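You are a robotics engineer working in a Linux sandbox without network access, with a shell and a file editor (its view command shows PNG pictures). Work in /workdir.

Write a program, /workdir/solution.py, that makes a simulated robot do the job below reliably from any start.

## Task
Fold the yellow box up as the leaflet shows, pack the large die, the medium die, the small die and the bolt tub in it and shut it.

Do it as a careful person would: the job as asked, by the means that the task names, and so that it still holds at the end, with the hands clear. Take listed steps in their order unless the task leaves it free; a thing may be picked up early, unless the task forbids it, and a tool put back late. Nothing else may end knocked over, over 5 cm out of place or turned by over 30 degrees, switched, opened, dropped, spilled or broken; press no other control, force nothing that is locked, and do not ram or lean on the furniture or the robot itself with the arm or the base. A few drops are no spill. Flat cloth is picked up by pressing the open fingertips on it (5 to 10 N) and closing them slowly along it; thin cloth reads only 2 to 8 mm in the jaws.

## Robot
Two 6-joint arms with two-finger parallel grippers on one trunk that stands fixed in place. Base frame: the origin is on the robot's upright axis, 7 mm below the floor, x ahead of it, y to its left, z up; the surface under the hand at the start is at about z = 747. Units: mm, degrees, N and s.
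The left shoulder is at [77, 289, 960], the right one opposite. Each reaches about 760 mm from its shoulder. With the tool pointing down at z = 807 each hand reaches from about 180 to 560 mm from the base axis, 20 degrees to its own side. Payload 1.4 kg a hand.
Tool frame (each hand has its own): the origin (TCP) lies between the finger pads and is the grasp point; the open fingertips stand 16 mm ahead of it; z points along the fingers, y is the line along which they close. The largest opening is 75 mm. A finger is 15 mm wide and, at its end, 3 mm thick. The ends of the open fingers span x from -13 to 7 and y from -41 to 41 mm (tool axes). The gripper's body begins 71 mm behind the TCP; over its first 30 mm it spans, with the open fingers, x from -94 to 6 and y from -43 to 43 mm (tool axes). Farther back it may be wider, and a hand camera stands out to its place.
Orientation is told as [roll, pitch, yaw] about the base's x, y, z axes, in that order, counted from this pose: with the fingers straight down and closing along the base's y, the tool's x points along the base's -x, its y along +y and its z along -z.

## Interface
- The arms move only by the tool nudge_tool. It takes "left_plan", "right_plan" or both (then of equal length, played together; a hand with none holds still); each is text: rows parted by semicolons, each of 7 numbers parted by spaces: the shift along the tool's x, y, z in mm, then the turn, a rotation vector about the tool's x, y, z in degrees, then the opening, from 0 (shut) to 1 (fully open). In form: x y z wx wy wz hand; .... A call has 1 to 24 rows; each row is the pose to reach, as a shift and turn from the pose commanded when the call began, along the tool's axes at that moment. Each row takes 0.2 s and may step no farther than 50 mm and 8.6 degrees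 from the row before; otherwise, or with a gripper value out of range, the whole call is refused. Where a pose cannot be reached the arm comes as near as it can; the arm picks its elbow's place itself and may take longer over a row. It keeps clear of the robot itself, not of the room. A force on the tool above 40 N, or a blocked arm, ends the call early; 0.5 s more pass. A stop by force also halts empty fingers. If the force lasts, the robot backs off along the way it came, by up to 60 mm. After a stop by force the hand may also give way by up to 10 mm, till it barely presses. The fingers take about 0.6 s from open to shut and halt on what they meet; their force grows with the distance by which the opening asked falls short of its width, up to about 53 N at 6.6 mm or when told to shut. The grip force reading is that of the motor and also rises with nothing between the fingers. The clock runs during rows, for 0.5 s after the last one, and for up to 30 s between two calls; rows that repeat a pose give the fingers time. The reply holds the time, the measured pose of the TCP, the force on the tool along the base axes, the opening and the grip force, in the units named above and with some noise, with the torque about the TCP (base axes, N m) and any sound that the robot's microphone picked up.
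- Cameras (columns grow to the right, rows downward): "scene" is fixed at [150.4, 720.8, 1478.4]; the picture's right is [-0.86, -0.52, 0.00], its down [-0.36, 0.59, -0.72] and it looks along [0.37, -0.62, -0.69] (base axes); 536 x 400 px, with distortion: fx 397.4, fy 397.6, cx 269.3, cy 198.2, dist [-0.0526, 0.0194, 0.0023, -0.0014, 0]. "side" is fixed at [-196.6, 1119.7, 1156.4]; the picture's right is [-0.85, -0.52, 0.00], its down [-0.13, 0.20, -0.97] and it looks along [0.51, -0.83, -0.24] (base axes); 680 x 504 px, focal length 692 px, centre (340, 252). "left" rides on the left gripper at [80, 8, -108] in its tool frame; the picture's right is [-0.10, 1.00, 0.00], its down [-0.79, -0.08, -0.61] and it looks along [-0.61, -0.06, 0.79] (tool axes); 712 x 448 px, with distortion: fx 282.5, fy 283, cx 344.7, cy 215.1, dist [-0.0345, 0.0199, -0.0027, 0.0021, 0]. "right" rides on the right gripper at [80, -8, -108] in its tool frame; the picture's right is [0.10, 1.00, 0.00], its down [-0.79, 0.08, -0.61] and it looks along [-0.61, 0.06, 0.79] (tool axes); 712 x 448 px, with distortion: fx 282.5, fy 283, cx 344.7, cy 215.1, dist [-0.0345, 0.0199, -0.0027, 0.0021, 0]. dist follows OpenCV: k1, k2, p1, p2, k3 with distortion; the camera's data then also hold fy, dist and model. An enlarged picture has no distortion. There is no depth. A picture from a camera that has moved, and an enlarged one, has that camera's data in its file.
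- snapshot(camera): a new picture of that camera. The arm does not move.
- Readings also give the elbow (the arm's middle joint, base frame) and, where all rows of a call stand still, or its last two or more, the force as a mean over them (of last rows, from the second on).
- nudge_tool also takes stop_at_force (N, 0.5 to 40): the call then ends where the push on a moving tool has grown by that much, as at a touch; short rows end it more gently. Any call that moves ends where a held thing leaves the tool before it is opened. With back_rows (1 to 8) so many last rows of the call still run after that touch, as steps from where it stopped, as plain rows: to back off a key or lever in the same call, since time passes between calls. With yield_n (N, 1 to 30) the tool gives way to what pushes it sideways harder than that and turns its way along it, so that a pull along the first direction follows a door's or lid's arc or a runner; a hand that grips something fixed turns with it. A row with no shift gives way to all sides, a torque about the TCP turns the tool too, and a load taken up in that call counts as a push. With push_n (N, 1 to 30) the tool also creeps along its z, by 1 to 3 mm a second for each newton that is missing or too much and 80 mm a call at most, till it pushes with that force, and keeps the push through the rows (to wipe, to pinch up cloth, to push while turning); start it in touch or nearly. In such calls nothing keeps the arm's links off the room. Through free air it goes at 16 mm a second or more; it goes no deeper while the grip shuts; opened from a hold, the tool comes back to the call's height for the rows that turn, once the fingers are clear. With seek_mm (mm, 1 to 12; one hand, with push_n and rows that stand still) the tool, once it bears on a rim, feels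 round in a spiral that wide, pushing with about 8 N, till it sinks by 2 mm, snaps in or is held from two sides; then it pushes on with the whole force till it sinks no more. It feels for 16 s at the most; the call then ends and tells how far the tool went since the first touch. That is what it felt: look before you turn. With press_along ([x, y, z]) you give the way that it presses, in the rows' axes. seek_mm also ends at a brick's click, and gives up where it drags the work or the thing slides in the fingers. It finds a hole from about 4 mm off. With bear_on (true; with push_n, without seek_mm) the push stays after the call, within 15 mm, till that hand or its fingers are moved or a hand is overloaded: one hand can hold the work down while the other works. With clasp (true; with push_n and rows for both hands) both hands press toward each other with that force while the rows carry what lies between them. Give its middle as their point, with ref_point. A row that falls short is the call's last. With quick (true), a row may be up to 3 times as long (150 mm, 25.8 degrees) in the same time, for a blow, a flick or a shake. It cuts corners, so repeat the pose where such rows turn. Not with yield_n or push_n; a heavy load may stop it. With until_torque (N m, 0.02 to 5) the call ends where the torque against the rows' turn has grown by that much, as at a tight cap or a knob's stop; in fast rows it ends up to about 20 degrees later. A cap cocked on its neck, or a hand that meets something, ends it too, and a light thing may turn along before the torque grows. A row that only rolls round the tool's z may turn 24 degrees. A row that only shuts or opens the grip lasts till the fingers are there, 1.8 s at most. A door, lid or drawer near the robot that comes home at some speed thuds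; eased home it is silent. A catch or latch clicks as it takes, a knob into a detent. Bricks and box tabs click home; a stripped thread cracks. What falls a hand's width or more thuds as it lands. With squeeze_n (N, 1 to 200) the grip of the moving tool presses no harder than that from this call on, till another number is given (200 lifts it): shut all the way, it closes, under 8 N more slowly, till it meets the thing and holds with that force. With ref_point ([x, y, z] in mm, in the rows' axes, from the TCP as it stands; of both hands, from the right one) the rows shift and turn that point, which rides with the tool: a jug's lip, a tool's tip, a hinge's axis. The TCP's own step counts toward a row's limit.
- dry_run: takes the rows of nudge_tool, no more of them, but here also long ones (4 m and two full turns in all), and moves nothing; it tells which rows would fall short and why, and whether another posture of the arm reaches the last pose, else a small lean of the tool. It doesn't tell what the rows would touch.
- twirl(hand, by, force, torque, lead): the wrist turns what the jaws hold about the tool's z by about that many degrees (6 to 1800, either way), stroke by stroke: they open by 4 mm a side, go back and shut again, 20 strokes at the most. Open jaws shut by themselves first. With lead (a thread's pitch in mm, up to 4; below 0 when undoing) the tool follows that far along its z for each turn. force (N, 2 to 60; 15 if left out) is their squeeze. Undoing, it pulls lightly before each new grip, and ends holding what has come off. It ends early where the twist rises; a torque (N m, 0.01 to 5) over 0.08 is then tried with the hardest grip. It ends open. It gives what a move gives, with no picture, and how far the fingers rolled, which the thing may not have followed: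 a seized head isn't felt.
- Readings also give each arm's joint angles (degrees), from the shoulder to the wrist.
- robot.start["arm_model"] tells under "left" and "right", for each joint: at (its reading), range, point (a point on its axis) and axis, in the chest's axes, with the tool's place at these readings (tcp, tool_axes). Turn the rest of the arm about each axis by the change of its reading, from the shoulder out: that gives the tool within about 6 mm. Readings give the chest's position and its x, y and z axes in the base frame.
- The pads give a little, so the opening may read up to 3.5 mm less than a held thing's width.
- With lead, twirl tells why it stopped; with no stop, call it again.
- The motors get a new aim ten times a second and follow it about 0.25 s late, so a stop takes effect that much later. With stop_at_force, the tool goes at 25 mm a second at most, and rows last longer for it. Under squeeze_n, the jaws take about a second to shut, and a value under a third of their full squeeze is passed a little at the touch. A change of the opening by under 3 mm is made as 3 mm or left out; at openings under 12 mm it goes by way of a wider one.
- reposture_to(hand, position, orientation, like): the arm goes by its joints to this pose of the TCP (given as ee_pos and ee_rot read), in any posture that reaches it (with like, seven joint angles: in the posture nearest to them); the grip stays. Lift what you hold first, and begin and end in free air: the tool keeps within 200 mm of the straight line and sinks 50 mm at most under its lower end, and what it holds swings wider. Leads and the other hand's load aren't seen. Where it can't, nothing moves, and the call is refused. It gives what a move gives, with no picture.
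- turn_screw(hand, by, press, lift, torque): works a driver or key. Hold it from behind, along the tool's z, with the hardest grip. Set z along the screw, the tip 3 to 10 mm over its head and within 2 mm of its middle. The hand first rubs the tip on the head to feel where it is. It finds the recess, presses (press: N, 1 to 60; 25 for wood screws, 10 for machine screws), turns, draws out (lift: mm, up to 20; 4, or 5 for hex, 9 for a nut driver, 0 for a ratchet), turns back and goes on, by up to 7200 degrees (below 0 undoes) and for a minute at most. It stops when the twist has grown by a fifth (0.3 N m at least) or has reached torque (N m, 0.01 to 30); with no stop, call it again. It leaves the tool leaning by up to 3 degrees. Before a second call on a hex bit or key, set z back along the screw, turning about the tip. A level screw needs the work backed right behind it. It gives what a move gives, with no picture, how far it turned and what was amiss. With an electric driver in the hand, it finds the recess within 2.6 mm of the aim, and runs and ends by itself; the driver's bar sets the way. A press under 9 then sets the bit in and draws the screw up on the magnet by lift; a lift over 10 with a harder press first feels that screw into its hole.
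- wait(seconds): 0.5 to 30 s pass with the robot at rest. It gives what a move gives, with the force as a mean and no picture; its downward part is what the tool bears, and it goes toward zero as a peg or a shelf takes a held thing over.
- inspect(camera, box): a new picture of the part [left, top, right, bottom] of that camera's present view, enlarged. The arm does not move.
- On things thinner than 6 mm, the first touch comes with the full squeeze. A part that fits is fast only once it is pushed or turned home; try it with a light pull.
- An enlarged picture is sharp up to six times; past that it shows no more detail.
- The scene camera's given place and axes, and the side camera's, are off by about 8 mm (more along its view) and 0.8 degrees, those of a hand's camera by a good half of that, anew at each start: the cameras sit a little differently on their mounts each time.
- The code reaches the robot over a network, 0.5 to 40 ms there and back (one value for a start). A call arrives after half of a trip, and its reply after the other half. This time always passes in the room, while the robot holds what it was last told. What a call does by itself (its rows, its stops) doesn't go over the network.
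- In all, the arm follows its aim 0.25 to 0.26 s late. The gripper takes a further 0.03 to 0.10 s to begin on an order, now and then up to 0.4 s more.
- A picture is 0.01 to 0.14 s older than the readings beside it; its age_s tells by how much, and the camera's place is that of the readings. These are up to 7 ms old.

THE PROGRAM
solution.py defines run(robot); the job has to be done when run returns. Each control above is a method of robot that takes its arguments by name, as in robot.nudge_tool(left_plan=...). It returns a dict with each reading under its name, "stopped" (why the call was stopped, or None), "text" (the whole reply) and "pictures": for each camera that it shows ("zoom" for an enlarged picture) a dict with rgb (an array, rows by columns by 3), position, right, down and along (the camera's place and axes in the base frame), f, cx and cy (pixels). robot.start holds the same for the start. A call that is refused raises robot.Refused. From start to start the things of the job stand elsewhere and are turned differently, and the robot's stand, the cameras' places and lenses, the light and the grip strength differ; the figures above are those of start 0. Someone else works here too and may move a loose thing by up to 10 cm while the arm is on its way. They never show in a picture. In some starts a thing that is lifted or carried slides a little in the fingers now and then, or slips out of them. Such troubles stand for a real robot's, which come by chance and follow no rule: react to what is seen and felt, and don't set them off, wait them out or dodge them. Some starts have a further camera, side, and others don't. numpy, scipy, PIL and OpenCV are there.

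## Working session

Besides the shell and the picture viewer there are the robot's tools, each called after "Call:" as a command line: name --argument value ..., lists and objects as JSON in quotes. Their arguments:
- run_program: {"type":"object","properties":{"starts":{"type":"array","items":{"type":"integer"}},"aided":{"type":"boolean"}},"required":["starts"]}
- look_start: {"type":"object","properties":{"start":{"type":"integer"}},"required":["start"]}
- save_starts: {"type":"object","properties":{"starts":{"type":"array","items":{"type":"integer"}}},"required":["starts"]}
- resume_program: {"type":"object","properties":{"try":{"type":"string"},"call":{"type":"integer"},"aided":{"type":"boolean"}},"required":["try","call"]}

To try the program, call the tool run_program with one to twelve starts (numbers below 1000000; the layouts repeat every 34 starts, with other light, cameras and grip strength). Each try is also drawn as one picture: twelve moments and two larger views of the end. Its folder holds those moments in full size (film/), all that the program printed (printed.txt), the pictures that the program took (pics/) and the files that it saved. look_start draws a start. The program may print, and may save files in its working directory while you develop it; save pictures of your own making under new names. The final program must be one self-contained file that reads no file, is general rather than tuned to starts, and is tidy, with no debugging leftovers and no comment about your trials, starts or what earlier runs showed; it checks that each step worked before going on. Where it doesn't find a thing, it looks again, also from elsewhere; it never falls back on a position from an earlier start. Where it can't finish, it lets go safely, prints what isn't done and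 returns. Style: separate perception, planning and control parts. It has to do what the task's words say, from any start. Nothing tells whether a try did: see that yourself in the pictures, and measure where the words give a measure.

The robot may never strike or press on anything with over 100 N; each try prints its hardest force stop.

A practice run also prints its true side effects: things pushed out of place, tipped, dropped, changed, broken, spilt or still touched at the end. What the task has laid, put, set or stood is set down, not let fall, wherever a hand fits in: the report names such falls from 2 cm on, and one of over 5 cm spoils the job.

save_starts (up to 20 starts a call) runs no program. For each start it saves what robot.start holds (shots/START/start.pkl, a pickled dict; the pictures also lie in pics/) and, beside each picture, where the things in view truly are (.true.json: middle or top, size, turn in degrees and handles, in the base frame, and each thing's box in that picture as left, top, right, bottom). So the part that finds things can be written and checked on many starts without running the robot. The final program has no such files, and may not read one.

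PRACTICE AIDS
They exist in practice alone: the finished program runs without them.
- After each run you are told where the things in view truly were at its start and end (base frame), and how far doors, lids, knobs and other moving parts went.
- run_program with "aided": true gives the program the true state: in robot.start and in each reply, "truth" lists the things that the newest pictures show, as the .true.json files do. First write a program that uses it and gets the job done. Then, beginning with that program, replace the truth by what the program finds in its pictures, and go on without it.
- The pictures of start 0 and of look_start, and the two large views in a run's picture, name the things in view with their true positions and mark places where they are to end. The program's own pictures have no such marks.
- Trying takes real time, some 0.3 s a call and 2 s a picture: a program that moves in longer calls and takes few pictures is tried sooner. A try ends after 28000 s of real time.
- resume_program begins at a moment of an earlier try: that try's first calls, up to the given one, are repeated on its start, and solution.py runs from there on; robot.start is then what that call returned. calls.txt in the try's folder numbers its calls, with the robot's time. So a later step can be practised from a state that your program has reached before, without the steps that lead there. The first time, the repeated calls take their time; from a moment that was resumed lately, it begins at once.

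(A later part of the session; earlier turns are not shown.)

```bash
cd /workdir; cat > tmp/truth.py <<'E'
import json,glob,numpy as np,pickle
def truth(s):
    T={}
    for f in glob.glob(f'/workdir/shots/{s}/pics/*.true.json'):
        for t in json.load(open(f))['things']: T[t['name']]=t
    return T
def start(s): return pickle.load(open(f'/workdir/shots/{s}/start.pkl','rb'))
E
python3 -c "
import sys; sys.path.insert(0,'tmp')
from truth import *
from collections import defaultdict
A=defaultdict(list)
for s in range(34):
    T=truth(s); S=start(s)
    b=T['yellow box']; c=np.array(b['centre']); 
    ax=T['yellow box front wall']['axis']; yaw=np.arctan2(-ax[1],-ax[0])
    R=np.array([[np.cos(yaw),-np.sin(yaw),0],[np.sin(yaw),np.cos(yaw),0],[0,0,1]])
    print(s,b['centre'],b['yaw'],list(S['pictures']),S['left_ee_pos'],S['right_ee_pos'],[ (n[:3],T[n]['centre'][:2],T[n]['tilt']) for n in ['large die','medium die','small die','bolt tub'] if n in T])
    for n,t in T.items():
        if 'pivot' in t:
            A[n].append(np.r_[(np.array(t['centre'])-c)@R,(np.array(t['pivot'])-c)@R,np.array(t['axis'])@R,t['now'],t['shut_open'], ((np.array(t['handles'][0])-c)@R) if 'handles' in t else [0,0,0]])
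np.set_printoptions(precision=1,suppress=True,linewidth=200)
for n,a in A.items(): print(n,len(a),np.mean(a,0),np.std(a,0).max().round(1))
"
```

```text
0 [499.0, 177.0, 748.0] 2.0 ['scene', 'right', 'left', 'side'] [316.3, 105.2, 957.0] [262.3, -455.3, 954.5] [('lar', [520.0, -139.0], 0), ('med', [669.0, -88.0], 0), ('sma', [420.0, -53.0], 0), ('bol', [431.0, -197.0], 0)]
1 [525.0, 206.0, 739.0] 23.0 ['scene', 'right', 'left', 'side'] [345.6, 192.0, 947.9] [360.7, -471.2, 951.1] [('lar', [564.0, -11.0], 0), ('med', [386.0, -36.0], 0), ('sma', [451.0, -69.0], 0), ('bol', [378.0, 120.0], 0)]
2 [434.0, 75.0, 737.0] -38.0 ['scene', 'right', 'left', 'side'] [273.8, 20.9, 947.5] [305.3, -253.0, 944.7] [('lar', [303.0, -249.0], 0), ('med', [459.0, -245.0], 0), ('sma', [369.0, -311.0], 0), ('bol', [288.0, -319.0], 0)]
3 [302.0, 69.0, 733.0] 28.0 ['scene', 'right', 'left', 'side'] [311.3, 116.1, 975.9] [333.7, -214.4, 987.6] [('lar', [486.0, -206.0], 0), ('med', [428.0, -128.0], 0), ('sma', [556.0, 46.0], 0), ('bol', [567.0, -61.0], 0)]
4 [429.0, 81.0, 745.0] 18.0 ['scene', 'right', 'left', 'side'] [270.1, 61.5, 953.6] [348.2, -189.6, 952.6] [('lar', [612.0, -105.0], 0), ('med', [350.0, -98.0], 0), ('sma', [351.0, -180.0], 0), ('bol', [507.0, -184.0], 0)]
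5 [435.0, 94.0, 736.0] -28.0 ['scene', 'right', 'left', 'side'] [360.5, 157.1, 944.0] [374.2, -209.7, 943.7] [('lar', [593.0, -89.0], 0), ('med', [335.0, -105.0], 0), ('sma', [478.0, -168.0], 0), ('bol', [626.0, -168.0], 0)]Traceback (most recent call last):
  File "<string>", line 9, in <module>
    ax=T['yellow box front wall']['axis']; yaw=np.arctan2(-ax[1],-ax[0])
       ~^^^^^^^^^^^^^^^^^^^^^^^^^
KeyError: 'yellow box front wall'
```

```bash
cd /workdir; python3 -c "
import sys; sys.path.insert(0,'tmp')
from truth import *
from collections import defaultdict
A=defaultdict(list)
for s in range(34):
    T=truth(s); S=start(s)
    b=T['yellow box']; c=np.array(b['centre']); 
    yaw=np.radians(b['yaw'])
    R=np.array([[np.cos(yaw),-np.sin(yaw),0],[np.sin(yaw),np.cos(yaw),0],[0,0,1]])
    print(s,b['centre'],b['yaw'],len(S['pictures']),[ (n[:3],[int(v) for v in T[n]['centre'][:2]],T[n]['tilt']) for n in ['large die','medium die','small die','bolt tub'] if n in T])
    for n,t in T.items():
        if 'pivot' in t:
            A[n].append(np.r_[(np.array(t['centre'])-c)@R,(np.array(t['pivot'])-c)@R,np.array(t['axis'])@R,t['now'],t['shut_open'], ((np.array(t['handles'][0])-c)@R) if 'handles' in t else [0,0,0]])
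np.set_printoptions(precision=1,suppress=True,linewidth=200)
for n,a in A.items(): print(n,len(a),np.mean(a,0),np.std(a,0).max().round(1))
"
```

```text
0 [499.0, 177.0, 748.0] 2.0 4 [('lar', [520, -139], 0), ('med', [669, -88], 0), ('sma', [420, -53], 0), ('bol', [431, -197], 0)]
1 [525.0, 206.0, 739.0] 23.0 4 [('lar', [564, -11], 0), ('med', [386, -36], 0), ('sma', [451, -69], 0), ('bol', [378, 120], 0)]
2 [434.0, 75.0, 737.0] -38.0 4 [('lar', [303, -249], 0), ('med', [459, -245], 0), ('sma', [369, -311], 0), ('bol', [288, -319], 0)]
3 [302.0, 69.0, 733.0] 28.0 4 [('lar', [486, -206], 0), ('med', [428, -128], 0), ('sma', [556, 46], 0), ('bol', [567, -61], 0)]
4 [429.0, 81.0, 745.0] 18.0 4 [('lar', [612, -105], 0), ('med', [350, -98], 0), ('sma', [351, -180], 0), ('bol', [507, -184], 0)]
5 [435.0, 94.0, 736.0] -28.0 4 [('lar', [593, -89], 0), ('med', [335, -105], 0), ('sma', [478, -168], 0), ('bol', [626, -168], 0)]
6 [364.0, 117.0, 736.0] 26.0 4 [('lar', [669, 3], 0), ('med', [488, -173], 0), ('sma', [444, -103], 0), ('bol', [593, -31], 0)]
7 [483.0, 167.0, 750.0] 19.0 4 [('lar', [570, -85], 0), ('med', [538, -234], 0), ('sma', [447, -81], 0), ('bol', [356, -157], 0)]
8 [466.0, 101.0, 732.0] 26.0 4 [('lar', [678, -170], 0), ('med', [441, -220], 0), ('sma', [528, -248], 0), ('bol', [569, -174], 0)]
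9 [479.0, 133.0, 732.0] -6.0 4 [('lar', [534, -87], 0), ('med', [631, -113], 0), ('sma', [438, -178], 0), ('bol', [515, -175], 0)]
10 [433.0, 79.0, 733.0] 8.0 4 [('lar', [606, -165], 0), ('med', [403, -212], 0), ('sma', [490, -215], 0), ('bol', [366, -135], 0)]
11 [326.0, 104.0, 744.0] 50.0 4 [('lar', [511, -81], 0), ('med', [616, -60], 0), ('sma', [412, -118], 0), ('bol', [475, -171], 0)]
12 [395.0, 254.0, 741.0] -3.0 4 [('lar', [540, -135], 0), ('med', [334, 40], 0), ('sma', [411, -119], 0), ('bol', [296, -226], 0)]
13 [417.0, 155.0, 733.0] 13.0 4 [('lar', [668, -132], 0), ('med', [345, -42], 0), ('sma', [493, -58], 0), ('bol', [525, -204], 0)]
14 [509.0, 215.0, 741.0] 10.0 4 [('lar', [585, -47], 0), ('med', [713, -37], 0), ('sma', [416, -11], 0), ('bol', [679, -103], 0)]
15 [523.0, 274.0, 744.0] 31.0 4 [('lar', [581, -31], 0), ('med', [512, 8], 0), ('sma', [642, 41], 0), ('bol', [646, -70], 0)]
16 [480.0, 136.0, 743.0] 22.0 4 [('lar', [538, -173], 0), ('med', [655, -109], 0), ('sma', [435, -94], 0), ('bol', [553, -85], 0)]
17 [513.0, 164.0, 743.0] 16.0 4 [('lar', [590, -175], 0), ('med', [452, -169], 0), ('sma', [339, -41], 0), ('bol', [511, -126], 0)]
18 [355.0, 149.0, 736.0] 47.0 4 [('lar', [649, 32], 0), ('med', [337, -116], 0), ('sma', [467, -157], 0), ('bol', [489, -19], 0)]
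19 [346.0, 90.0, 741.0] -26.0 4 [('lar', [528, -75], 0), ('med', [586, -178], 0), ('sma', [285, -173], 0), ('bol', [363, -146], 0)]
20 [357.0, 158.0, 735.0] -16.0 4 [('lar', [363, -123], 0), ('med', [338, -231], 0), ('sma', [283, -161], 0), ('bol', [446, -291], 0)]
21 [431.0, 101.0, 747.0] 10.0 4 [('lar', [468, -178], 0), ('med', [274, -77], 0), ('sma', [359, -219], 0), ('bol', [445, -95], 0)]
22 [458.0, 153.0, 739.0] 13.0 4 [('lar', [408, -153], 0), ('med', [317, -71], 0), ('sma', [611, -111], 0), ('bol', [477, -81], 0)]
23 [523.0, 184.0, 741.0] 23.0 4 [('lar', [446, -78], 0), ('med', [485, -177], 0), ('sma', [677, -119], 0), ('bol', [595, -96], 0)]
24 [337.0, 169.0, 749.0] 23.0 4 [('lar', [322, -176], 0), ('med', [511, -146], 0), ('sma', [408, -184], 0), ('bol', [356, -98], 0)]
25 [492.0, 70.0, 750.0] 10.0 4 [('lar', [449, -259], 0), ('med', [536, -254], 0), ('sma', [406, -174], 0), ('bol', [363, -244], 0)]
26 [409.0, 171.0, 751.0] 5.0 4 [('lar', [427, -46], 0), ('med', [373, -154], 0), ('sma', [546, -152], 0), ('bol', [293, -68], 0)]
27 [471.0, 241.0, 739.0] 13.0 4 [('lar', [434, -25], 0), ('med', [684, 61], 0), ('sma', [568, -58], 0), ('bol', [651, -70], 0)]
28 [526.0, 179.0, 741.0] 41.0 4 [('lar', [613, -53], 0), ('med', [535, -61], 0), ('sma', [538, -178], 0), ('bol', [649, -158], 0)]
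29 [470.0, 217.0, 732.0] 8.0 4 [('lar', [312, -146], 0), ('med', [346, -18], 0), ('sma', [434, -77], 0), ('bol', [436, -159], 0)]
30 [488.0, 130.0, 736.0] -17.0 4 [('lar', [714, -158], 0), ('med', [484, -130], 0), ('sma', [469, -244], 0), ('bol', [647, -46], 0)]
31 [331.0, 141.0, 737.0] 0.0 4 [('lar', [454, -107], 0), ('med', [328, -73], 0), ('sma', [530, -96], 0), ('bol', [391, -125], 0)]
32 [395.0, 213.0, 732.0] 32.0 4 [('lar', [408, -162], 0), ('med', [481, -99], 0), ('sma', [470, -27], 0), ('bol', [330, -64], 0)]
33 [465.0, 175.0, 750.0] 29.0 4 [('lar', [482, -115], 0), ('med', [595, -84], 0), ('sma', [489, -199], 0), ('bol', [406, -93], 0)]
yellow box left front ear 32 [-110.5  -97.5    0.  -111.3  -68.1    0.    -1.    -0.     0.     0.    90.     0.  -100.8 -120.2    0. ] 0.7
yellow box left side 34 [-110.7   -0.1    0.   -86.5   -0.     0.    -0.     1.     0.     0.    90.     0.     0.     0.     0. ] 0.7
yellow box left back ear 34 [-110.5   95.2    0.  -111.2   68.1    0.     1.     0.     0.     0.    90.     0.  -100.9  115.6    0. ] 0.8
yellow box front wall 33 [  0.  -95.8   0.    0.1 -71.5   0.   -1.   -0.    0.    0.   90.    0.    0.    0.    0. ] 0.6
yellow box wall top 32 [   0.  -123.2    0.     0.  -119.6    0.    -1.    -0.     0.     0.    90.     0.     0.     0.     0. ] 0.7
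yellow box inner wall 28 [   0.2 -150.1    0.     0.1 -126.4    0.    -1.    -0.     0.     0.    90.     0.    -0.  -165.7    0. ] 0.9
yellow box back wall 34 [-0.  95.8  0.  -0.  71.6  0.   1.   0.   0.   0.  90.   0.   0.   0.   0. ] 0.7
yellow box left lid wing 25 [-100.3  189.2    0.   -82.1  186.3    0.    -0.     1.     0.     0.    90.     0.  -114.1  200.2    0. ] 1.2
yellow box right front ear 12 [ 110.3  -97.6    0.   111.2  -68.4    0.    -1.     0.     0.     0.    90.     0.   106.  -120.2    0. ] 0.9
yellow box right side 27 [110.6   0.    0.   86.5   0.1   0.   -0.   -1.    0.    0.   90.    0.    0.    0.    0. ] 0.6
yellow box lid 25 [ -0.4 186.3   0.   -0.1 119.6   0.    1.    0.    0.    0.   90.    0.    0.    0.    0. ] 1.0
yellow box lid flap 6 [ -0.6 272.3   0.   -0.5 252.7   0.    1.    0.    0.    0.   90.    0.   -0.6 284.4   0. ] 1.5
yellow box right back ear 12 [110.5  95.2   0.  111.3  68.2   0.    1.   -0.    0.    0.   90.    0.  106.3 115.7   0. ] 0.8
yellow box right lid wing 4 [ 99.7 189.6   0.   81.4 186.7   0.   -0.   -1.    0.    0.   90.    0.  113.3 200.6   0. ] 0.7
```

```bash
cd /workdir; cat > solution.py <<'E'
import time, numpy as np
from PIL import Image
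def run(robot):
    def sv(r,n):
        for c,p in r['pictures'].items():
            Image.fromarray(p['rgb']).save(f'{n}_{c}.png'); print(c,{k:v for k,v in p.items() if k!='rgb'},p['rgb'].shape)
    print([a for a in dir(robot) if not a.startswith('_')])
    r=robot.inspect(camera='side',box=[40,150,260,340]); sv(r,'leaf'); print(r['text'])
    r=robot.inspect(camera='side',box=[310,90,460,230]); sv(r,'grip')
    r=robot.inspect(camera='side',box=[220,310,360,400]); sv(r,'edge')
    r=robot.inspect(camera='left',box=[260,130,400,230]); sv(r,'ear')
    r=robot.nudge_tool(left_plan='-20 0 20 0 0 0 1;-40 0 40 0 0 0 1;-60 0 60 0 0 0 0.5; -80 0 80 0 0 0 0'); print(r['text']); print(r.keys(), list(r['pictures']))
    r=robot.dry_run(left_plan='-200 0 20 0 0 0 1;-400 0 40 0 0 0 1;-600 0 60 0 0 0 0.5'); print(r)
    r=robot.wait(seconds=1); print(r['text'])
    r=robot.inspect(camera='side',box=[270,130,420,290]); sv(r,'grip2')
    r=robot.snapshot(camera='left'); sv(r,'l2')
    print(r.get('truth'))
E
```

```text
(no output)
```

Call:
run_program --starts '[0]' --aided true

```text
start 0: the program ran to its end; ended at 4 s after 9 calls; force stops 0; side effects: none; picture: runs/003_start0/film.png
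truly, at the start (base frame, mm): yellow box middle [499.0, 177.0, 748.0], turned 2.0 degrees; large die middle [520.0, -139.0, 763.0], turned 152.0 degrees; yellow box inside top [498.0, 179.0, 750.0], turned 2.0 degrees; medium die middle [669.0, -88.0, 762.0], turned -169.0 degrees; small die middle [420.0, -53.0, 761.0], turned -62.0 degrees; bolt tub middle [431.0, -197.0, 762.0], turned 60.0 degrees; yellow box left front ear middle [391.0, 77.0, 748.0], turned to -0.0 degrees (shut 90.0, open 0.0); yellow box left side middle [388.0, 174.0, 748.0], turned to 0.0 degrees (shut 90.0, open 0.0); yellow box left back ear middle [386.0, 270.0, 748.0], turned to 0.0 degrees (shut 90.0, open 0.0); yellow box front wall middle [501.0, 82.0, 748.0], turned to -0.0 degrees (shut 90.0, open 0.0); yellow box wall top middle [502.0, 54.0, 748.0], turned to -0.0 degrees (shut 90.0, open 0.0); yellow box inner wall middle [503.0, 27.0, 748.0], turned to 0.0 degrees (shut 90.0, open 0.0); yellow box back wall middle [496.0, 273.0, 748.0], turned to -0.0 degrees (shut 90.0, open 0.0); yellow box left lid wing middle [393.0, 364.0, 748.0], turned to 0.0 degrees (shut 90.0, open 0.0); yellow box right front ear middle [612.0, 83.0, 748.0], turned to -0.0 degrees (shut 90.0, open 0.0); yellow box right side middle [609.0, 180.0, 748.0], turned to 0.0 degrees (shut 90.0, open 0.0)
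truly, at the end (base frame, mm): yellow box middle [499.0, 177.0, 748.0], turned 2.0 degrees; large die middle [520.0, -139.0, 763.0], turned 152.0 degrees; yellow box inside top [498.0, 179.0, 750.0], turned 2.0 degrees; medium die middle [669.0, -88.0, 762.0], turned -169.0 degrees; small die middle [420.0, -53.0, 761.0], turned -62.0 degrees; bolt tub middle [431.0, -197.0, 762.0], turned 60.0 degrees; yellow box left front ear middle [391.0, 77.0, 748.0], turned to -0.0 degrees (shut 90.0, open 0.0); yellow box left side middle [388.0, 174.0, 748.0], turned to 0.0 degrees (shut 90.0, open 0.0); yellow box front wall middle [501.0, 82.0, 748.0], turned to -0.0 degrees (shut 90.0, open 0.0); yellow box wall top middle [502.0, 54.0, 748.0], turned to -0.0 degrees (shut 90.0, open 0.0); yellow box inner wall middle [503.0, 27.0, 748.0], turned to 0.0 degrees (shut 90.0, open 0.0); yellow box left back ear middle [386.0, 270.0, 748.0], turned to 0.0 degrees (shut 90.0, open 0.0); yellow box back wall middle [496.0, 273.0, 748.0], turned to -0.0 degrees (shut 90.0, open 0.0); yellow box right front ear middle [612.0, 83.0, 748.0], turned to -0.0 degrees (shut 90.0, open 0.0); yellow box right side middle [609.0, 180.0, 748.0], turned to 0.0 degrees (shut 90.0, open 0.0); yellow box left lid wing middle [393.0, 364.0, 748.0], turned to 0.0 degrees (shut 90.0, open 0.0)
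truly, parts that move: yellow box left front ear turns from 90 (shut) to 0 (open) degrees: -0 at the start, -0 to -0 on the way, -0 at the end; yellow box left side turns from 90 (shut) to 0 (open) degrees: 0 at the start, 0 to 0 on the way, 0 at the end; yellow box left back ear turns from 90 (shut) to 0 (open) degrees: 0 at the start, 0 to 0 on the way, 0 at the end; yellow box front wall turns from 90 (shut) to 0 (open) degrees: -0 at the start, -0 to -0 on the way, -0 at the end; yellow box wall top turns from 90 (shut) to 0 (open) degrees: -0 at the start, -0 to -0 on the way, -0 at the end; yellow box inner wall turns from 90 (shut) to 0 (open) degrees: 0 at the start, 0 to 0 on the way, 0 at the end; yellow box back wall turns from 90 (shut) to 0 (open) degrees: -0 at the start, -0 to -0 on the way, -0 at the end; yellow box left lid wing turns from 90 (shut) to 0 (open) degrees: 0 at the start, 0 to 0 on the way, 0 at the end
': [498.0, 179.0, 750.0], 'size': [146.0, 106.0], 'yaw': 2.0}, {'name': 'medium die', 'centre': [669.0, -88.0, 762.0], 'size': [39.0, 39.0, 30.0], 'yaw': -169.0, 'tilt': 0, 'foot_top_z': [747.0, 777.0]}, {'name': 'small die', 'centre': [420.0, -53.0, 761.0], 'size': [34.0, 34.0, 28.0], 'yaw': -62.0, 'tilt': 0, 'foot_top_z': [747.0, 775.0]}, {'name': 'bolt tub', 'centre': [431.0, -197.0, 762.0], 'size': [40.0, 40.0, 31.0], 'yaw': 60.0, 'tilt': 0, 'foot_top_z': [747.0, 778.0]}, {'name': 'yellow box left front ear', 'centre': [391.0, 77.0, 748.0], 'handles': [[401.0, 55.0, 748.0]], 'moves': 'turns', 'axis': [-1.0, -0.03, 0.0], 'pivot': [389.0, 106.0, 748.0], 'now': -0.0, 'shut_open': [90.0, 0.0]}, {'name': 'yellow box left side', 'centre': [388.0, 174.0, 748.0], 'moves': 'turns', 'axis': [-0.03, 1.0, 0.0], 'pivot': [412.0, 175.0, 748.0], 'now':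 0.0, 'shut_open': [90.0, 0.0]}, {'name': 'yellow box front wall', 'centre': [501.0, 82.0, 748.0], 'moves': 'turns', 'axis': [-1.0, -0.03, 0.0], 'pivot': [500.0, 106.0, 748.0], 'now': -0.0, 'shut_open': [90.0, 0.0]}, {'name': 'yellow box wall top', 'centre': [502.0, 54.0, 748.0], 'moves': 'turns', 'axis': [-1.0, -0.03, 0.0], 'pivot': [502.0, 58.0, 748.0], 'now': -0.0, 'shut_open': [90.0, 0.0]}, {'name': 'yellow box inner wall', 'centre': [503.0, 27.0, 748.0], 'handles': [[503.0, 12.0, 748.0]], 'moves': 'turns', 'axis': [-1.0, -0.03, 0.0], 'pivot': [502.0, 51.0, 748.0], 'now': 0.0, 'shut_open': [90.0, 0.0]}, {'name': 'yellow box left back ear', 'centre': [386.0, 270.0, 748.0], 'handles': [[395.0, 290.0, 748.0]], 'moves': 'turns', 'axis': [1.0, 0.03, 0.0], 'pivot': [385.0, 243.0, 748.0], 'now': 0.0, 'shut_open': [90.0, 0.0]}, {'name': 'yellow box back wall', 'centre': [496.0, 273.0, 748.0], 'moves': 'turns', 'axis': [1.0, 0.03, 0.0], 'pivot': [497.0, 249.0, 748.0], 'now': -0.0, 'shut_open': [90.0, 0.0]}, {'name': 'yellow box right front ear', 'centre': [612.0, 83.0, 748.0], 'handles': [[608.0, 60.0, 748.0]], 'moves': 'turns', 'axis': [-1.0, -0.03, 0.0], 'pivot': [612.0, 112.0, 748.0], 'now': -0.0, 'shut_open': [90.0, 0.0]}, {'name': 'yellow box right side', 'centre': [609.0, 180.0, 748.0], 'moves': 'turns', 'axis': [0.03, -1.0, 0.0], 'pivot': [585.0, 180.0, 748.0], 'now': 0.0, 'shut_open': [90.0, 0.0]}, {'name': 'yellow box left lid wing', 'centre': [393.0, 364.0, 748.0], 'handles': [[379.0, 375.0, 748.0]], 'moves': 'turns', 'axis': [-0.03, 1.0, 0.0], 'pivot': [412.0, 362.0, 748.0], 'now': 0.0, 'shut_open': [90.0, 0.0]}]
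```

```bash
cd /workdir; ls -R runs | head -60; cut -c1-900 runs/003_start0/printed.txt | head -90; cat runs/003_start0/calls.txt | cut -c1-200
```

```text
runs:
003_start0

runs/003_start0:
calls.txt
ear_zoom.png
edge_zoom.png
film
film.png
grip2_zoom.png
grip_zoom.png
l2_left.png
leaf_zoom.png
pics
printed.txt
solution.py

runs/003_start0/film:
00_0s.png
01_0s.png
02_0s.png
03_0s.png
04_0s.png
05_0s.png
06_4s.png
07_4s.png
08_4s.png
09_4s.png
10_4s.png
11_4s.png

runs/003_start0/pics:
000_left.json
000_left.png
000_right.json
000_right.png
000_scene.json
000_scene.png
000_side.json
000_side.png
001_zoom.json
001_zoom.png
002_zoom.json
002_zoom.png
003_zoom.json
003_zoom.png
004_zoom.json
004_zoom.png
008_zoom.json
008_zoom.png
009_left.json
009_left.png
['Refused', 'start']
zoom {'position': array([-196.6, 1119.7, 1156.4]), 'right': array([-0.8527, -0.5224,  0.    ]), 'down': array([-0.1255,  0.2049, -0.9707]), 'along': array([ 0.5071, -0.8277, -0.2403]), 'f': 1836.6, 'cx': 844.0, 'cy': 270.6, 'age_s': 0.026} (504, 680, 3)
2.65 times; it has an f, cx and cy of its own
zoom {'position': array([-196.6, 1119.7, 1156.4]), 'right': array([-0.8527, -0.5224,  0.    ]), 'down': array([-0.1255,  0.2049, -0.9707]), 'along': array([ 0.5071, -0.8277, -0.2403]), 'f': 2492.5, 'cx': 178.0, 'cy': 583.2, 'age_s': 0.026} (504, 680, 3)
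zoom {'position': array([-196.6, 1119.7, 1156.4]), 'right': array([-0.8527, -0.5224,  0.    ]), 'down': array([-0.1255,  0.2049, -0.9707]), 'along': array([ 0.5071, -0.8277, -0.2403]), 'f': 3362.9, 'cx': 582.9, 'cy': -248.3, 'age_s': 0.045} (504, 680, 3)
zoom {'position': array([ 235.5,  117.6, 1063.7]), 'right': array([ 0.1129,  0.9935, -0.0167]), 'down': array([ 0.7793, -0.0782,  0.6217]), 'along': array([ 0.6164, -0.0832, -0.7831]), 'f': 1265.8, 'cx': 422.9, 'cy': 381.8, 'age_s': 0.014} (449, 712, 3)
t: 2.2
left_ee_pos: [385.8, 106.2, 881.2]
left_ee_rot: [-0.1, 0.9, -0.1]
left_wrist_force: [-5.5, 3.1, -0.6]
left_torque: [0.05, 0.12, 0.05]
left_opening: 0.0
left_finger_force: 40.6
left_joint angles: [27.5, 35.8, 0.0, 80.2, 64.7, 89.5, 27.4]
left_elbow: [215.0, 219.9, 1174.0]
right_ee_pos: [262.4, -455.2, 954.5]
right_ee_rot: [1.1, 1.7, -0.7]
right_wrist_force: [0.4, -0.7, 0.5]
right_torque: [0.01, 0.02, 0.02]
right_opening: 75.0
right_finger_force: 0.1
right_joint angles: [-32.4, 6.4, 0.0, 104.0, 71.6, 89.9, -31.6]
right_elbow: [102.0, -326.0, 1222.0]
left joints allow a turn about the tool's z of: [150.0, -90.0]
chest position: [0.2, -0.1, 960.1]
chest axes: [[1.0, 0.0, 0.0], [0.0, 1.0, 0.0], [0.0, 0.0, 1.0]]
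dict_keys(['stopped', 'text', 't', 'left_ee_pos', 'left_ee_rot', 'left_wrist_force', 'left_torque', 'left_opening', 'left_finger_force', 'left_joint angles', 'left_elbow', 'right_ee_pos', 'right_ee_rot', 'right_wrist_force', 'right_torque', 'right_opening', 'right_finger_force', 'right_joint angles', 'right_elbow', "left joints allow a turn about the tool's z of", 'chest position', 'chest axes', 'truth', 'pictures']) []
{'stopped': None, 'text': 'left hand would fall short: row 1, 2, 3 (row 1: joint 4 at its end (1 is at the shoulder); short by 104.0 mm and 0.0 degrees; no clear posture reaches the last pose from here)', 'left hand would fall short': 'row 1, 2, 3 (row 1: joint 4 at its end (1 is at the shoulder); short by 104.0 mm and 0.0 degrees; no clear posture reaches the last pose from here)', 'truth': [{'name': 'yellow box', 'centre': [499.0, 177.0, 748.0], 'size': [173.0, 143.0, 3.0], 'yaw': 2.0, 'tilt': 0, 'foot_top_z': [747.0, 750.0]}, {'name': 'large die', 'centre': [520.0, -139.0, 763.0], 'size': [46.0, 46.0, 33.0], 'yaw': 152.0, 'tilt': 0, 'foot_top_z': [747.0, 780.0]}, {'name': 'yellow box inside', 'top': [498.0, 179.0, 750.0], 'size': [146.0, 106.0], 'yaw': 2.0}, {'name': 'medium die', 'centre': [669.0, -88.0, 762.0], 'size': [39.0, 39.0, 30.0], 'yaw': -169.0, 'tilt': 0, 'foot_top_z': [747
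t: 3.8
left_ee_pos: [387.4, 105.6, 882.0]
left_ee_rot: [-0.2, 0.6, -0.4]
left_wrist_force: [-5.0, 2.4, 0.3]
left_mean force: [-5.4, 2.28, -0.55]
left_torque: [0.04, 0.12, 0.06]
left_opening: 0.0
left_finger_force: 41.2
left_joint angles: [27.5, 35.8, 0.0, 79.9, 64.7, 89.5, 27.1]
left_elbow: [215.0, 219.9, 1174.0]
right_ee_pos: [262.4, -455.2, 954.5]
right_ee_rot: [1.1, 1.7, -0.7]
right_wrist_force: [0.6, 0.2, -0.4]
right_mean force: [0.21, 0.16, 0.0]
right_torque: [0.0, 0.03, 0.01]
right_opening: 75.0
right_finger_force: 0.0
right_joint angles: [-32.4, 6.4, 0.0, 104.0, 71.6, 89.9, -31.6]
right_elbow: [102.0, -326.0, 1222.0]
chest position: [0.2, -0.1, 960.1]
chest axes: [[1.0, 0.0, 0.0], [0.0, 1.0, 0.0], [0.0, 0.0, 1.0]]
zoom {'position': array([-196.6, 1119.7, 1156.4]), 'right': array([-0.8527, -0.5224,  0.    ]), 'down': array([-0.1255,  0.2049, -0.9707]), 'along': array([ 0.5071, -0.8277, -0.2403]), 'f': 2180.9, 'cx': 324.2, 'cy': 384.3, 'age_s': 0.023} (504, 680, 3)
left {'position': array([308.4, 115.3, 990.5]), 'right': array([ 0.1024,  0.9947, -0.0057]), 'down': array([ 0.7922, -0.0782,  0.6052]), 'along': array([ 0.6016, -0.0664, -0.796 ]), 'f': 282.5, 'cx': 344.7, 'cy': 215.1, 'fy': 283.0, 'dist': array([-0.0345,  0.0199, -0.0027,  0.0021,  0.    ]), 'model': 'radial', 'age_s': 0.035} (448, 712, 3)
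[{'name': 'yellow box', 'centre': [499.0, 177.0, 748.0], 'size': [173.0, 143.0, 3.0], 'yaw': 2.0, 'tilt': 0, 'foot_top_z': [747.0, 750.0]}, {'name': 'large die', 'centre': [520.0, -139.0, 763.0], 'size': [46.0, 46.0, 33.0], 'yaw': 152.0, 'tilt': 0, 'foot_top_z': [747.0, 780.0]}, {'name': 'yellow box inside', 'top': [498.0, 179.0, 750.0], 'size': [146.0, 106.0], 'yaw': 2.0}, {'name': 'medium die', 'centre': [669.0, -88.0, 762.0], 'size': [39.0, 39.0, 30.0], 'yaw': -169.0, 'tilt': 0, 'foot_top_z': [747.0, 777.0]}, {'name': 'small die', 'centre': [420.0, -53.0, 761.0], 'size': [34.0, 34.0, 28.0], 'yaw': -62.0, 'tilt': 0, 'foot_top_z': [747.0, 775.0]}, {'name': 'bolt tub', 'centre': [431.0, -197.0, 762.0], 'size': [40.0, 40.0, 31.0], 'yaw': 60.0, 'tilt': 0, 'foot_top_z': [747.0, 778.0]}, {'name': 'yellow box left front ear', 'centre': [391.0, 77.0, 748.0], 'handles': [[401.0, 55.0, 748.0]], 
1 0.0 s inspect
2 0.2 s inspect
3 0.5 s inspect
4 0.7 s inspect
5 2.2 s nudge_tool
6 2.2 s dry_run
7 3.8 s wait
8 3.8 s inspect
9 4.0 s snapshot
```

View /workdir/runs/003_start0/leaf_zoom.png

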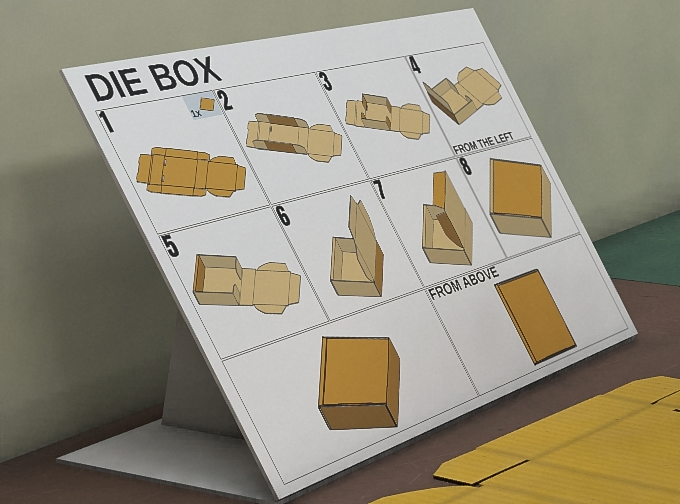

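```bash
cd /workdir; cat > tmp/mont.py <<'E'
import sys
from PIL import Image, ImageDraw
import os
def mont(files,out,cols=2,w=None):
    ims=[Image.open(f).convert('RGB') for f in files]
    if w: ims=[i.resize((w,int(i.height*w/i.width)),Image.LANCZOS) for i in ims]
    W=max(i.width for i in ims); H=max(i.height for i in ims)
    rows=(len(ims)+cols-1)//cols
    M=Image.new('RGB',(W*cols,H*rows))
    for k,i in enumerate(ims):
        ImageDraw.Draw(i).text((3,3),os.path.basename(files[k]),fill=(255,0,255))
        M.paste(i,((k%cols)*W,(k//cols)*H))
    M.save(out)
if __name__=='__main__':
    mont(sys.argv[3:],'/workdir/tmp/m.png',int(sys.argv[1]),int(sys.argv[2]) or None)
E
cd runs/003_start0; python3 ../../tmp/mont.py 2 0 grip_zoom.png grip2_zoom.png edge_zoom.png ear_zoom.png l2_left.png
```

```text
(no output)
```

View /workdir/tmp/m.png

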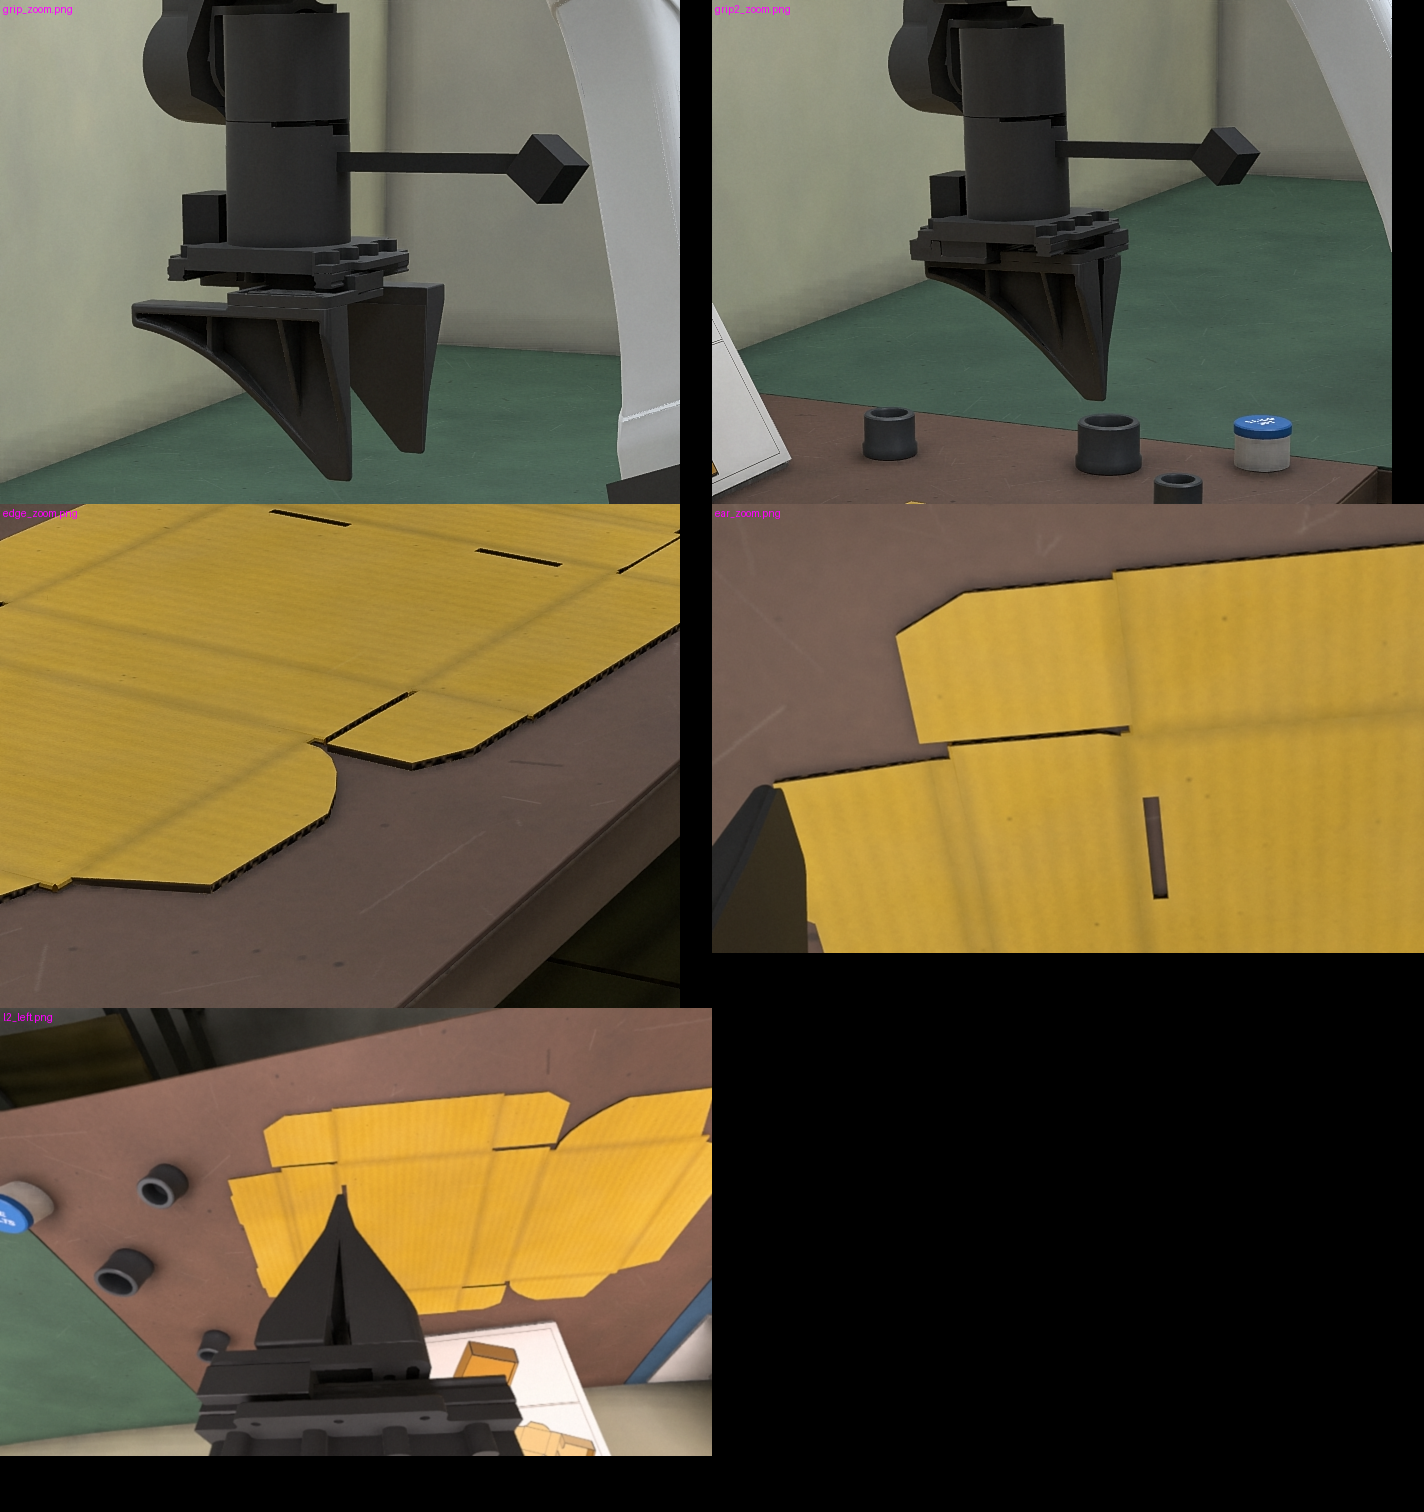

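```bash
cd /workdir; mkdir -p src; cat > src/kin.py <<'E'
import numpy as np
from scipy.spatial.transform import Rotation

TOOL_DOWN = np.diag([-1.0, 1.0, -1.0])
JOINTS = [0, 1, 3, 4, 5, 6]


def rot(axis, degrees):
    """Rotation matrix about an axis ('x', 'y', 'z' or a vector)."""
    a = np.eye(3)["xyz".index(axis)] if isinstance(axis, str) else np.asarray(axis, float) / np.linalg.norm(axis)
    k = np.array([[0, -a[2], a[1]], [a[2], 0, -a[0]], [-a[1], a[0], 0]])
    t = np.radians(degrees)
    return np.eye(3) + np.sin(t) * k + (1 - np.cos(t)) * k @ k


def rotvec(R):
    return Rotation.from_matrix(R).as_rotvec()


def from_rotvec(v):
    return Rotation.from_rotvec(v).as_matrix()


def pose(R=np.eye(3), p=(0, 0, 0)):
    T = np.eye(4)
    T[:3, :3], T[:3, 3] = R, p
    return T


def inv(T):
    return pose(T[:3, :3].T, -T[:3, :3].T @ T[:3, 3])


def apply(T, points):
    return np.asarray(points, float) @ T[:3, :3].T + T[:3, 3]


def blend(A, B, s):
    R = A[:3, :3] @ from_rotvec(s * rotvec(A[:3, :3].T @ B[:3, :3]))
    return pose(R, (1 - s) * A[:3, 3] + s * B[:3, 3])


def gap(A, B):
    """Distance (mm) and angle (degrees) between two poses."""
    return np.linalg.norm(A[:3, 3] - B[:3, 3]), np.degrees(np.linalg.norm(rotvec(A[:3, :3].T @ B[:3, :3])))


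def read_pose(reply, hand):
    R = Rotation.from_euler("xyz", reply[hand + "_ee_rot"], degrees=True).as_matrix() @ TOOL_DOWN
    return pose(R, reply[hand + "_ee_pos"])


class Chain:
    """Kinematics of one arm in the base frame; angles in degrees."""

    def __init__(self, start, hand):
        m = start["arm_model"][hand]
        chest = pose(np.array(start["chest axes"], float).T, start["chest position"])
        self.home = np.array(m["at"], float)[JOINTS]
        self.low, self.high = np.array(m["range"], float)[JOINTS].T
        self.points = apply(chest, np.array(m["point"])[JOINTS])
        axes = np.array(m["axis"], float)[JOINTS] @ chest[:3, :3].T
        self.axes = axes / np.linalg.norm(axes, axis=1)[:, None]
        self.tool = chest @ pose(Rotation.from_matrix(np.array(m["tool_axes"]).T).as_matrix(), m["tcp"])
        self.cross = np.array([[[0, -a[2], a[1]], [a[2], 0, -a[0]], [-a[1], a[0], 0]] for a in self.axes])
        self.cross2 = self.cross @ self.cross

    def frames(self, q):
        t = np.radians(np.asarray(q) - self.home)[:, None, None]
        R = np.eye(3) + np.sin(t) * self.cross + (1 - np.cos(t)) * self.cross2
        steps = np.tile(np.eye(4), (6, 1, 1))
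        steps[:, :3, :3] = R
        steps[:, :3, 3] = self.points - np.einsum("nij,nj->ni", R, self.points)
        for i in range(1, 6):
            steps[i] = steps[i - 1] @ steps[i]
        return steps

    def fk(self, q):
        return self.frames(q)[-1] @ self.tool

    def fk_jacobian(self, q):
        """Tool pose, and its change (mm, radians) per radian of each joint."""
        F = self.frames(q)
        T = F[-1] @ self.tool
        w = np.einsum("nij,nj->ni", F[:, :3, :3], self.axes)
        p = np.einsum("nij,nj->ni", F[:, :3, :3], self.points) + F[:, :3, 3]
        return T, np.vstack([np.cross(w, T[:3, 3] - p).T, w.T])

    def ik(self, T, q, margin=0.0):
        """Joint angles for a tool pose, and how far (mm) they fall short of it."""
        q = np.array(q, float)
        weight = np.array([1, 1, 1, 200, 200, 200.0])
        for _ in range(25):
            A, J = self.fk_jacobian(q)
            e = np.r_[T[:3, 3] - A[:3, 3], rotvec(T[:3, :3] @ A[:3, :3].T)] * weight
            if np.linalg.norm(e) < 0.02:
                break
            J = J * weight[:, None]
            step = np.degrees(np.linalg.solve(J.T @ J + 30 * np.eye(6), J.T @ e))
            q = np.clip(q + step * min(1, 25 / np.abs(step).max()), self.low + margin, self.high - margin)
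        return q, np.linalg.norm(e)
E
cat > tmp/dev.py <<'E'
import pickle
class Rec:
    def __init__(s,robot): s.r=robot; s.start=robot.start; s.Refused=robot.Refused; s.log=[('start',{},s.strip(robot.start))]
    def strip(s,r):
        d={k:v for k,v in r.items() if k not in('pictures','text')}
        d['pictures']={c:{k:v for k,v in p.items() if k!='rgb'} for c,p in r.get('pictures',{}).items()}
        d['text']=r.get('text')
        return d
    def __getattr__(s,n):
        f=getattr(s.r,n)
        def g(**k):
            r=f(**k); s.log.append((n,k,s.strip(r))); return r
        return g
    def note(s,**k): s.log.append(('note',k,None))
    def save(s): pickle.dump(s.log,open('log.pkl','wb'))
E
cat > tmp/e1.py <<'E'
def rows(cmd,goal,op,n=None):
    d,a=gap(cmd,goal); n=n or max(1,int(np.ceil(max(d/20,a/6))))
    out=[]
    for i in range(1,n+1):
        D=inv(cmd)@blend(cmd,goal,i/n)
        out.append(' '.join('%.3f'%v for v in [*D[:3,3],*np.degrees(rotvec(D[:3,:3])),op]))
    return ';'.join(out)
def run(robot):
    R=Rec(robot); rng=np.random.default_rng(0)
    try:
        for z in ([60,160,110,220],):
            pass
        for box in ([50,170,150,250],[130,160,230,240],[80,220,170,290],[160,195,245,265]):
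            R.inspect(camera='side',box=box)
        ch=Chain(robot.start,'left')
        cmd=pose(TOOL_DOWN,[400,170,860])
        r=R.reposture_to(hand='left',position=[400,170,860],orientation=[0,0,0]); R.note(cmd=cmd)
        print(r['text'])
        q,_=ch.ik(cmd,ch.home)
        def go(q2,pic=False,n=None):
            nonlocal cmd
            T=ch.fk(q2); R.nudge_tool(left_plan=rows(cmd,T,1,n)); cmd=T; R.note(cmd=cmd,q=q2)
            if pic: R.snapshot(camera='left')
        for j in range(6):
            for d in (4,0,-4,0,0.5,1,1.5,2,3,2.5,2,1.5,1,0):
                q2=q.copy(); q2[j]+=d; go(q2,pic=(d==0))
        for k in range(30):
            while 1:
                T=pose(rot('z',rng.uniform(-70,70))@rot('y',rng.uniform(-30,10))@rot('x',rng.uniform(-25,25))@TOOL_DOWN,[rng.uniform(400,560),rng.uniform(50,300),rng.uniform(830,900)])
                q2,e=ch.ik(T,q,3)
                if e<0.1: break
            go(q2,True)
        R.wait(seconds=3); R.snapshot(camera='left')
    finally: R.save()
E
cat src/kin.py tmp/dev.py tmp/e1.py > solution.py
```

```text
(no output)
```

Call:
run_program --starts '[0]'

```text
start 0: the program ran to its end; ended at 152 s after 169 calls; force stops 0; side effects: none; picture: runs/004_start0/film.png
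truly, at the start (base frame, mm): yellow box middle [499.0, 177.0, 748.0], turned 2.0 degrees; large die middle [520.0, -139.0, 763.0], turned 152.0 degrees; yellow box inside top [498.0, 179.0, 750.0], turned 2.0 degrees; medium die middle [669.0, -88.0, 762.0], turned -169.0 degrees; small die middle [420.0, -53.0, 761.0], turned -62.0 degrees; bolt tub middle [431.0, -197.0, 762.0], turned 60.0 degrees; yellow box left front ear middle [391.0, 77.0, 748.0], turned to -0.0 degrees (shut 90.0, open 0.0); yellow box left side middle [388.0, 174.0, 748.0], turned to 0.0 degrees (shut 90.0, open 0.0); yellow box left back ear middle [386.0, 270.0, 748.0], turned to 0.0 degrees (shut 90.0, open 0.0); yellow box front wall middle [501.0, 82.0, 748.0], turned to -0.0 degrees (shut 90.0, open 0.0); yellow box wall top middle [502.0, 54.0, 748.0], turned to -0.0 degrees (shut 90.0, open 0.0); yellow box inner wall middle [503.0, 27.0, 748.0], turned to 0.0 degrees (shut 90.0, open 0.0); yellow box back wall middle [496.0, 273.0, 748.0], turned to -0.0 degrees (shut 90.0, open 0.0); yellow box left lid wing middle [393.0, 364.0, 748.0], turned to 0.0 degrees (shut 90.0, open 0.0); yellow box right front ear middle [612.0, 83.0, 748.0], turned to -0.0 degrees (shut 90.0, open 0.0); yellow box right side middle [609.0, 180.0, 748.0], turned to 0.0 degrees (shut 90.0, open 0.0)
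truly, at the end (base frame, mm): yellow box middle [499.0, 177.0, 748.0], turned 2.0 degrees; large die middle [520.0, -139.0, 763.0], turned 152.0 degrees; yellow box inside top [498.0, 179.0, 750.0], turned 2.0 degrees; medium die middle [669.0, -88.0, 762.0], turned -169.0 degrees; small die middle [420.0, -53.0, 761.0], turned -62.0 degrees; bolt tub middle [431.0, -197.0, 762.0], turned 60.0 degrees; yellow box left back ear middle [386.0, 270.0, 748.0], turned to 0.0 degrees (shut 90.0, open 0.0); yellow box back wall middle [496.0, 273.0, 748.0], turned to -0.0 degrees (shut 90.0, open 0.0); yellow box left side middle [388.0, 174.0, 748.0], turned to 0.0 degrees (shut 90.0, open 0.0); yellow box left lid wing middle [393.0, 364.0, 748.0], turned to 0.0 degrees (shut 90.0, open 0.0); yellow box lid middle [494.0, 364.0, 748.0], turned to -0.0 degrees (shut 90.0, open 0.0); yellow box right back ear middle [606.0, 276.0, 748.0], turned to 0.0 degrees (shut 90.0, open 0.0); yellow box left front ear middle [391.0, 77.0, 748.0], turned to -0.0 degrees (shut 90.0, open 0.0); yellow box front wall middle [501.0, 82.0, 748.0], turned to -0.0 degrees (shut 90.0, open 0.0); yellow box right side middle [609.0, 180.0, 748.0], turned to 0.0 degrees (shut 90.0, open 0.0); yellow box right lid wing middle [593.0, 369.0, 748.0], turned to 0.0 degrees (shut 90.0, open 0.0)
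truly, parts that move: yellow box left front ear turns from 90 (shut) to 0 (open) degrees: -0 at the start, -0 to -0 on the way, -0 at the end; yellow box left side turns from 90 (shut) to 0 (open) degrees: 0 at the start, 0 to 0 on the way, 0 at the end; yellow box left back ear turns from 90 (shut) to 0 (open) degrees: 0 at the start, 0 to 0 on the way, 0 at the end; yellow box front wall turns from 90 (shut) to 0 (open) degrees: -0 at the start, -0 to -0 on the way, -0 at the end; yellow box wall top turns from 90 (shut) to 0 (open) degrees: -0 at the start, -0 to -0 on the way, -0 at the end; yellow box inner wall turns from 90 (shut) to 0 (open) degrees: 0 at the start, 0 to 0 on the way, 0 at the end; yellow box back wall turns from 90 (shut) to 0 (open) degrees: -0 at the start, -0 to -0 on the way, -0 at the end; yellow box left lid wing turns from 90 (shut) to 0 (open) degrees: 0 at the start, 0 to 0 on the way, 0 at the end
t: 1.1
left_ee_pos: [387.1, 175.3, 859.8]
left_ee_rot: [0.9, 2.9, 2.4]
left_wrist_force: [-2.7, 2.0, 0.0]
left_torque: [0.0, 0.12, 0.04]
left_opening: 75.0
left_finger_force: 0.1
left_joint angles: [18.3, 33.4, 0.0, 89.5, 60.1, 89.8, 20.6]
left_elbow: [217.0, 247.9, 1180.0]
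right_ee_pos: [262.4, -455.2, 954.5]
right_ee_rot: [1.1, 1.7, -0.7]
right_wrist_force: [0.3, -0.6, 0.5]
right_torque: [0.0, 0.01, 0.02]
right_opening: 75.0
right_finger_force: 0.1
right_joint angles: [-32.3, 6.4, 0.0, 104.0, 71.6, 89.9, -31.6]
right_elbow: [102.0, -326.0, 1222.0]
chest position: [0.2, -0.1, 960.1]
chest axes: [[1.0, 0.0, 0.0], [0.0, 1.0, 0.0], [0.0, 0.0, 1.0]]
```

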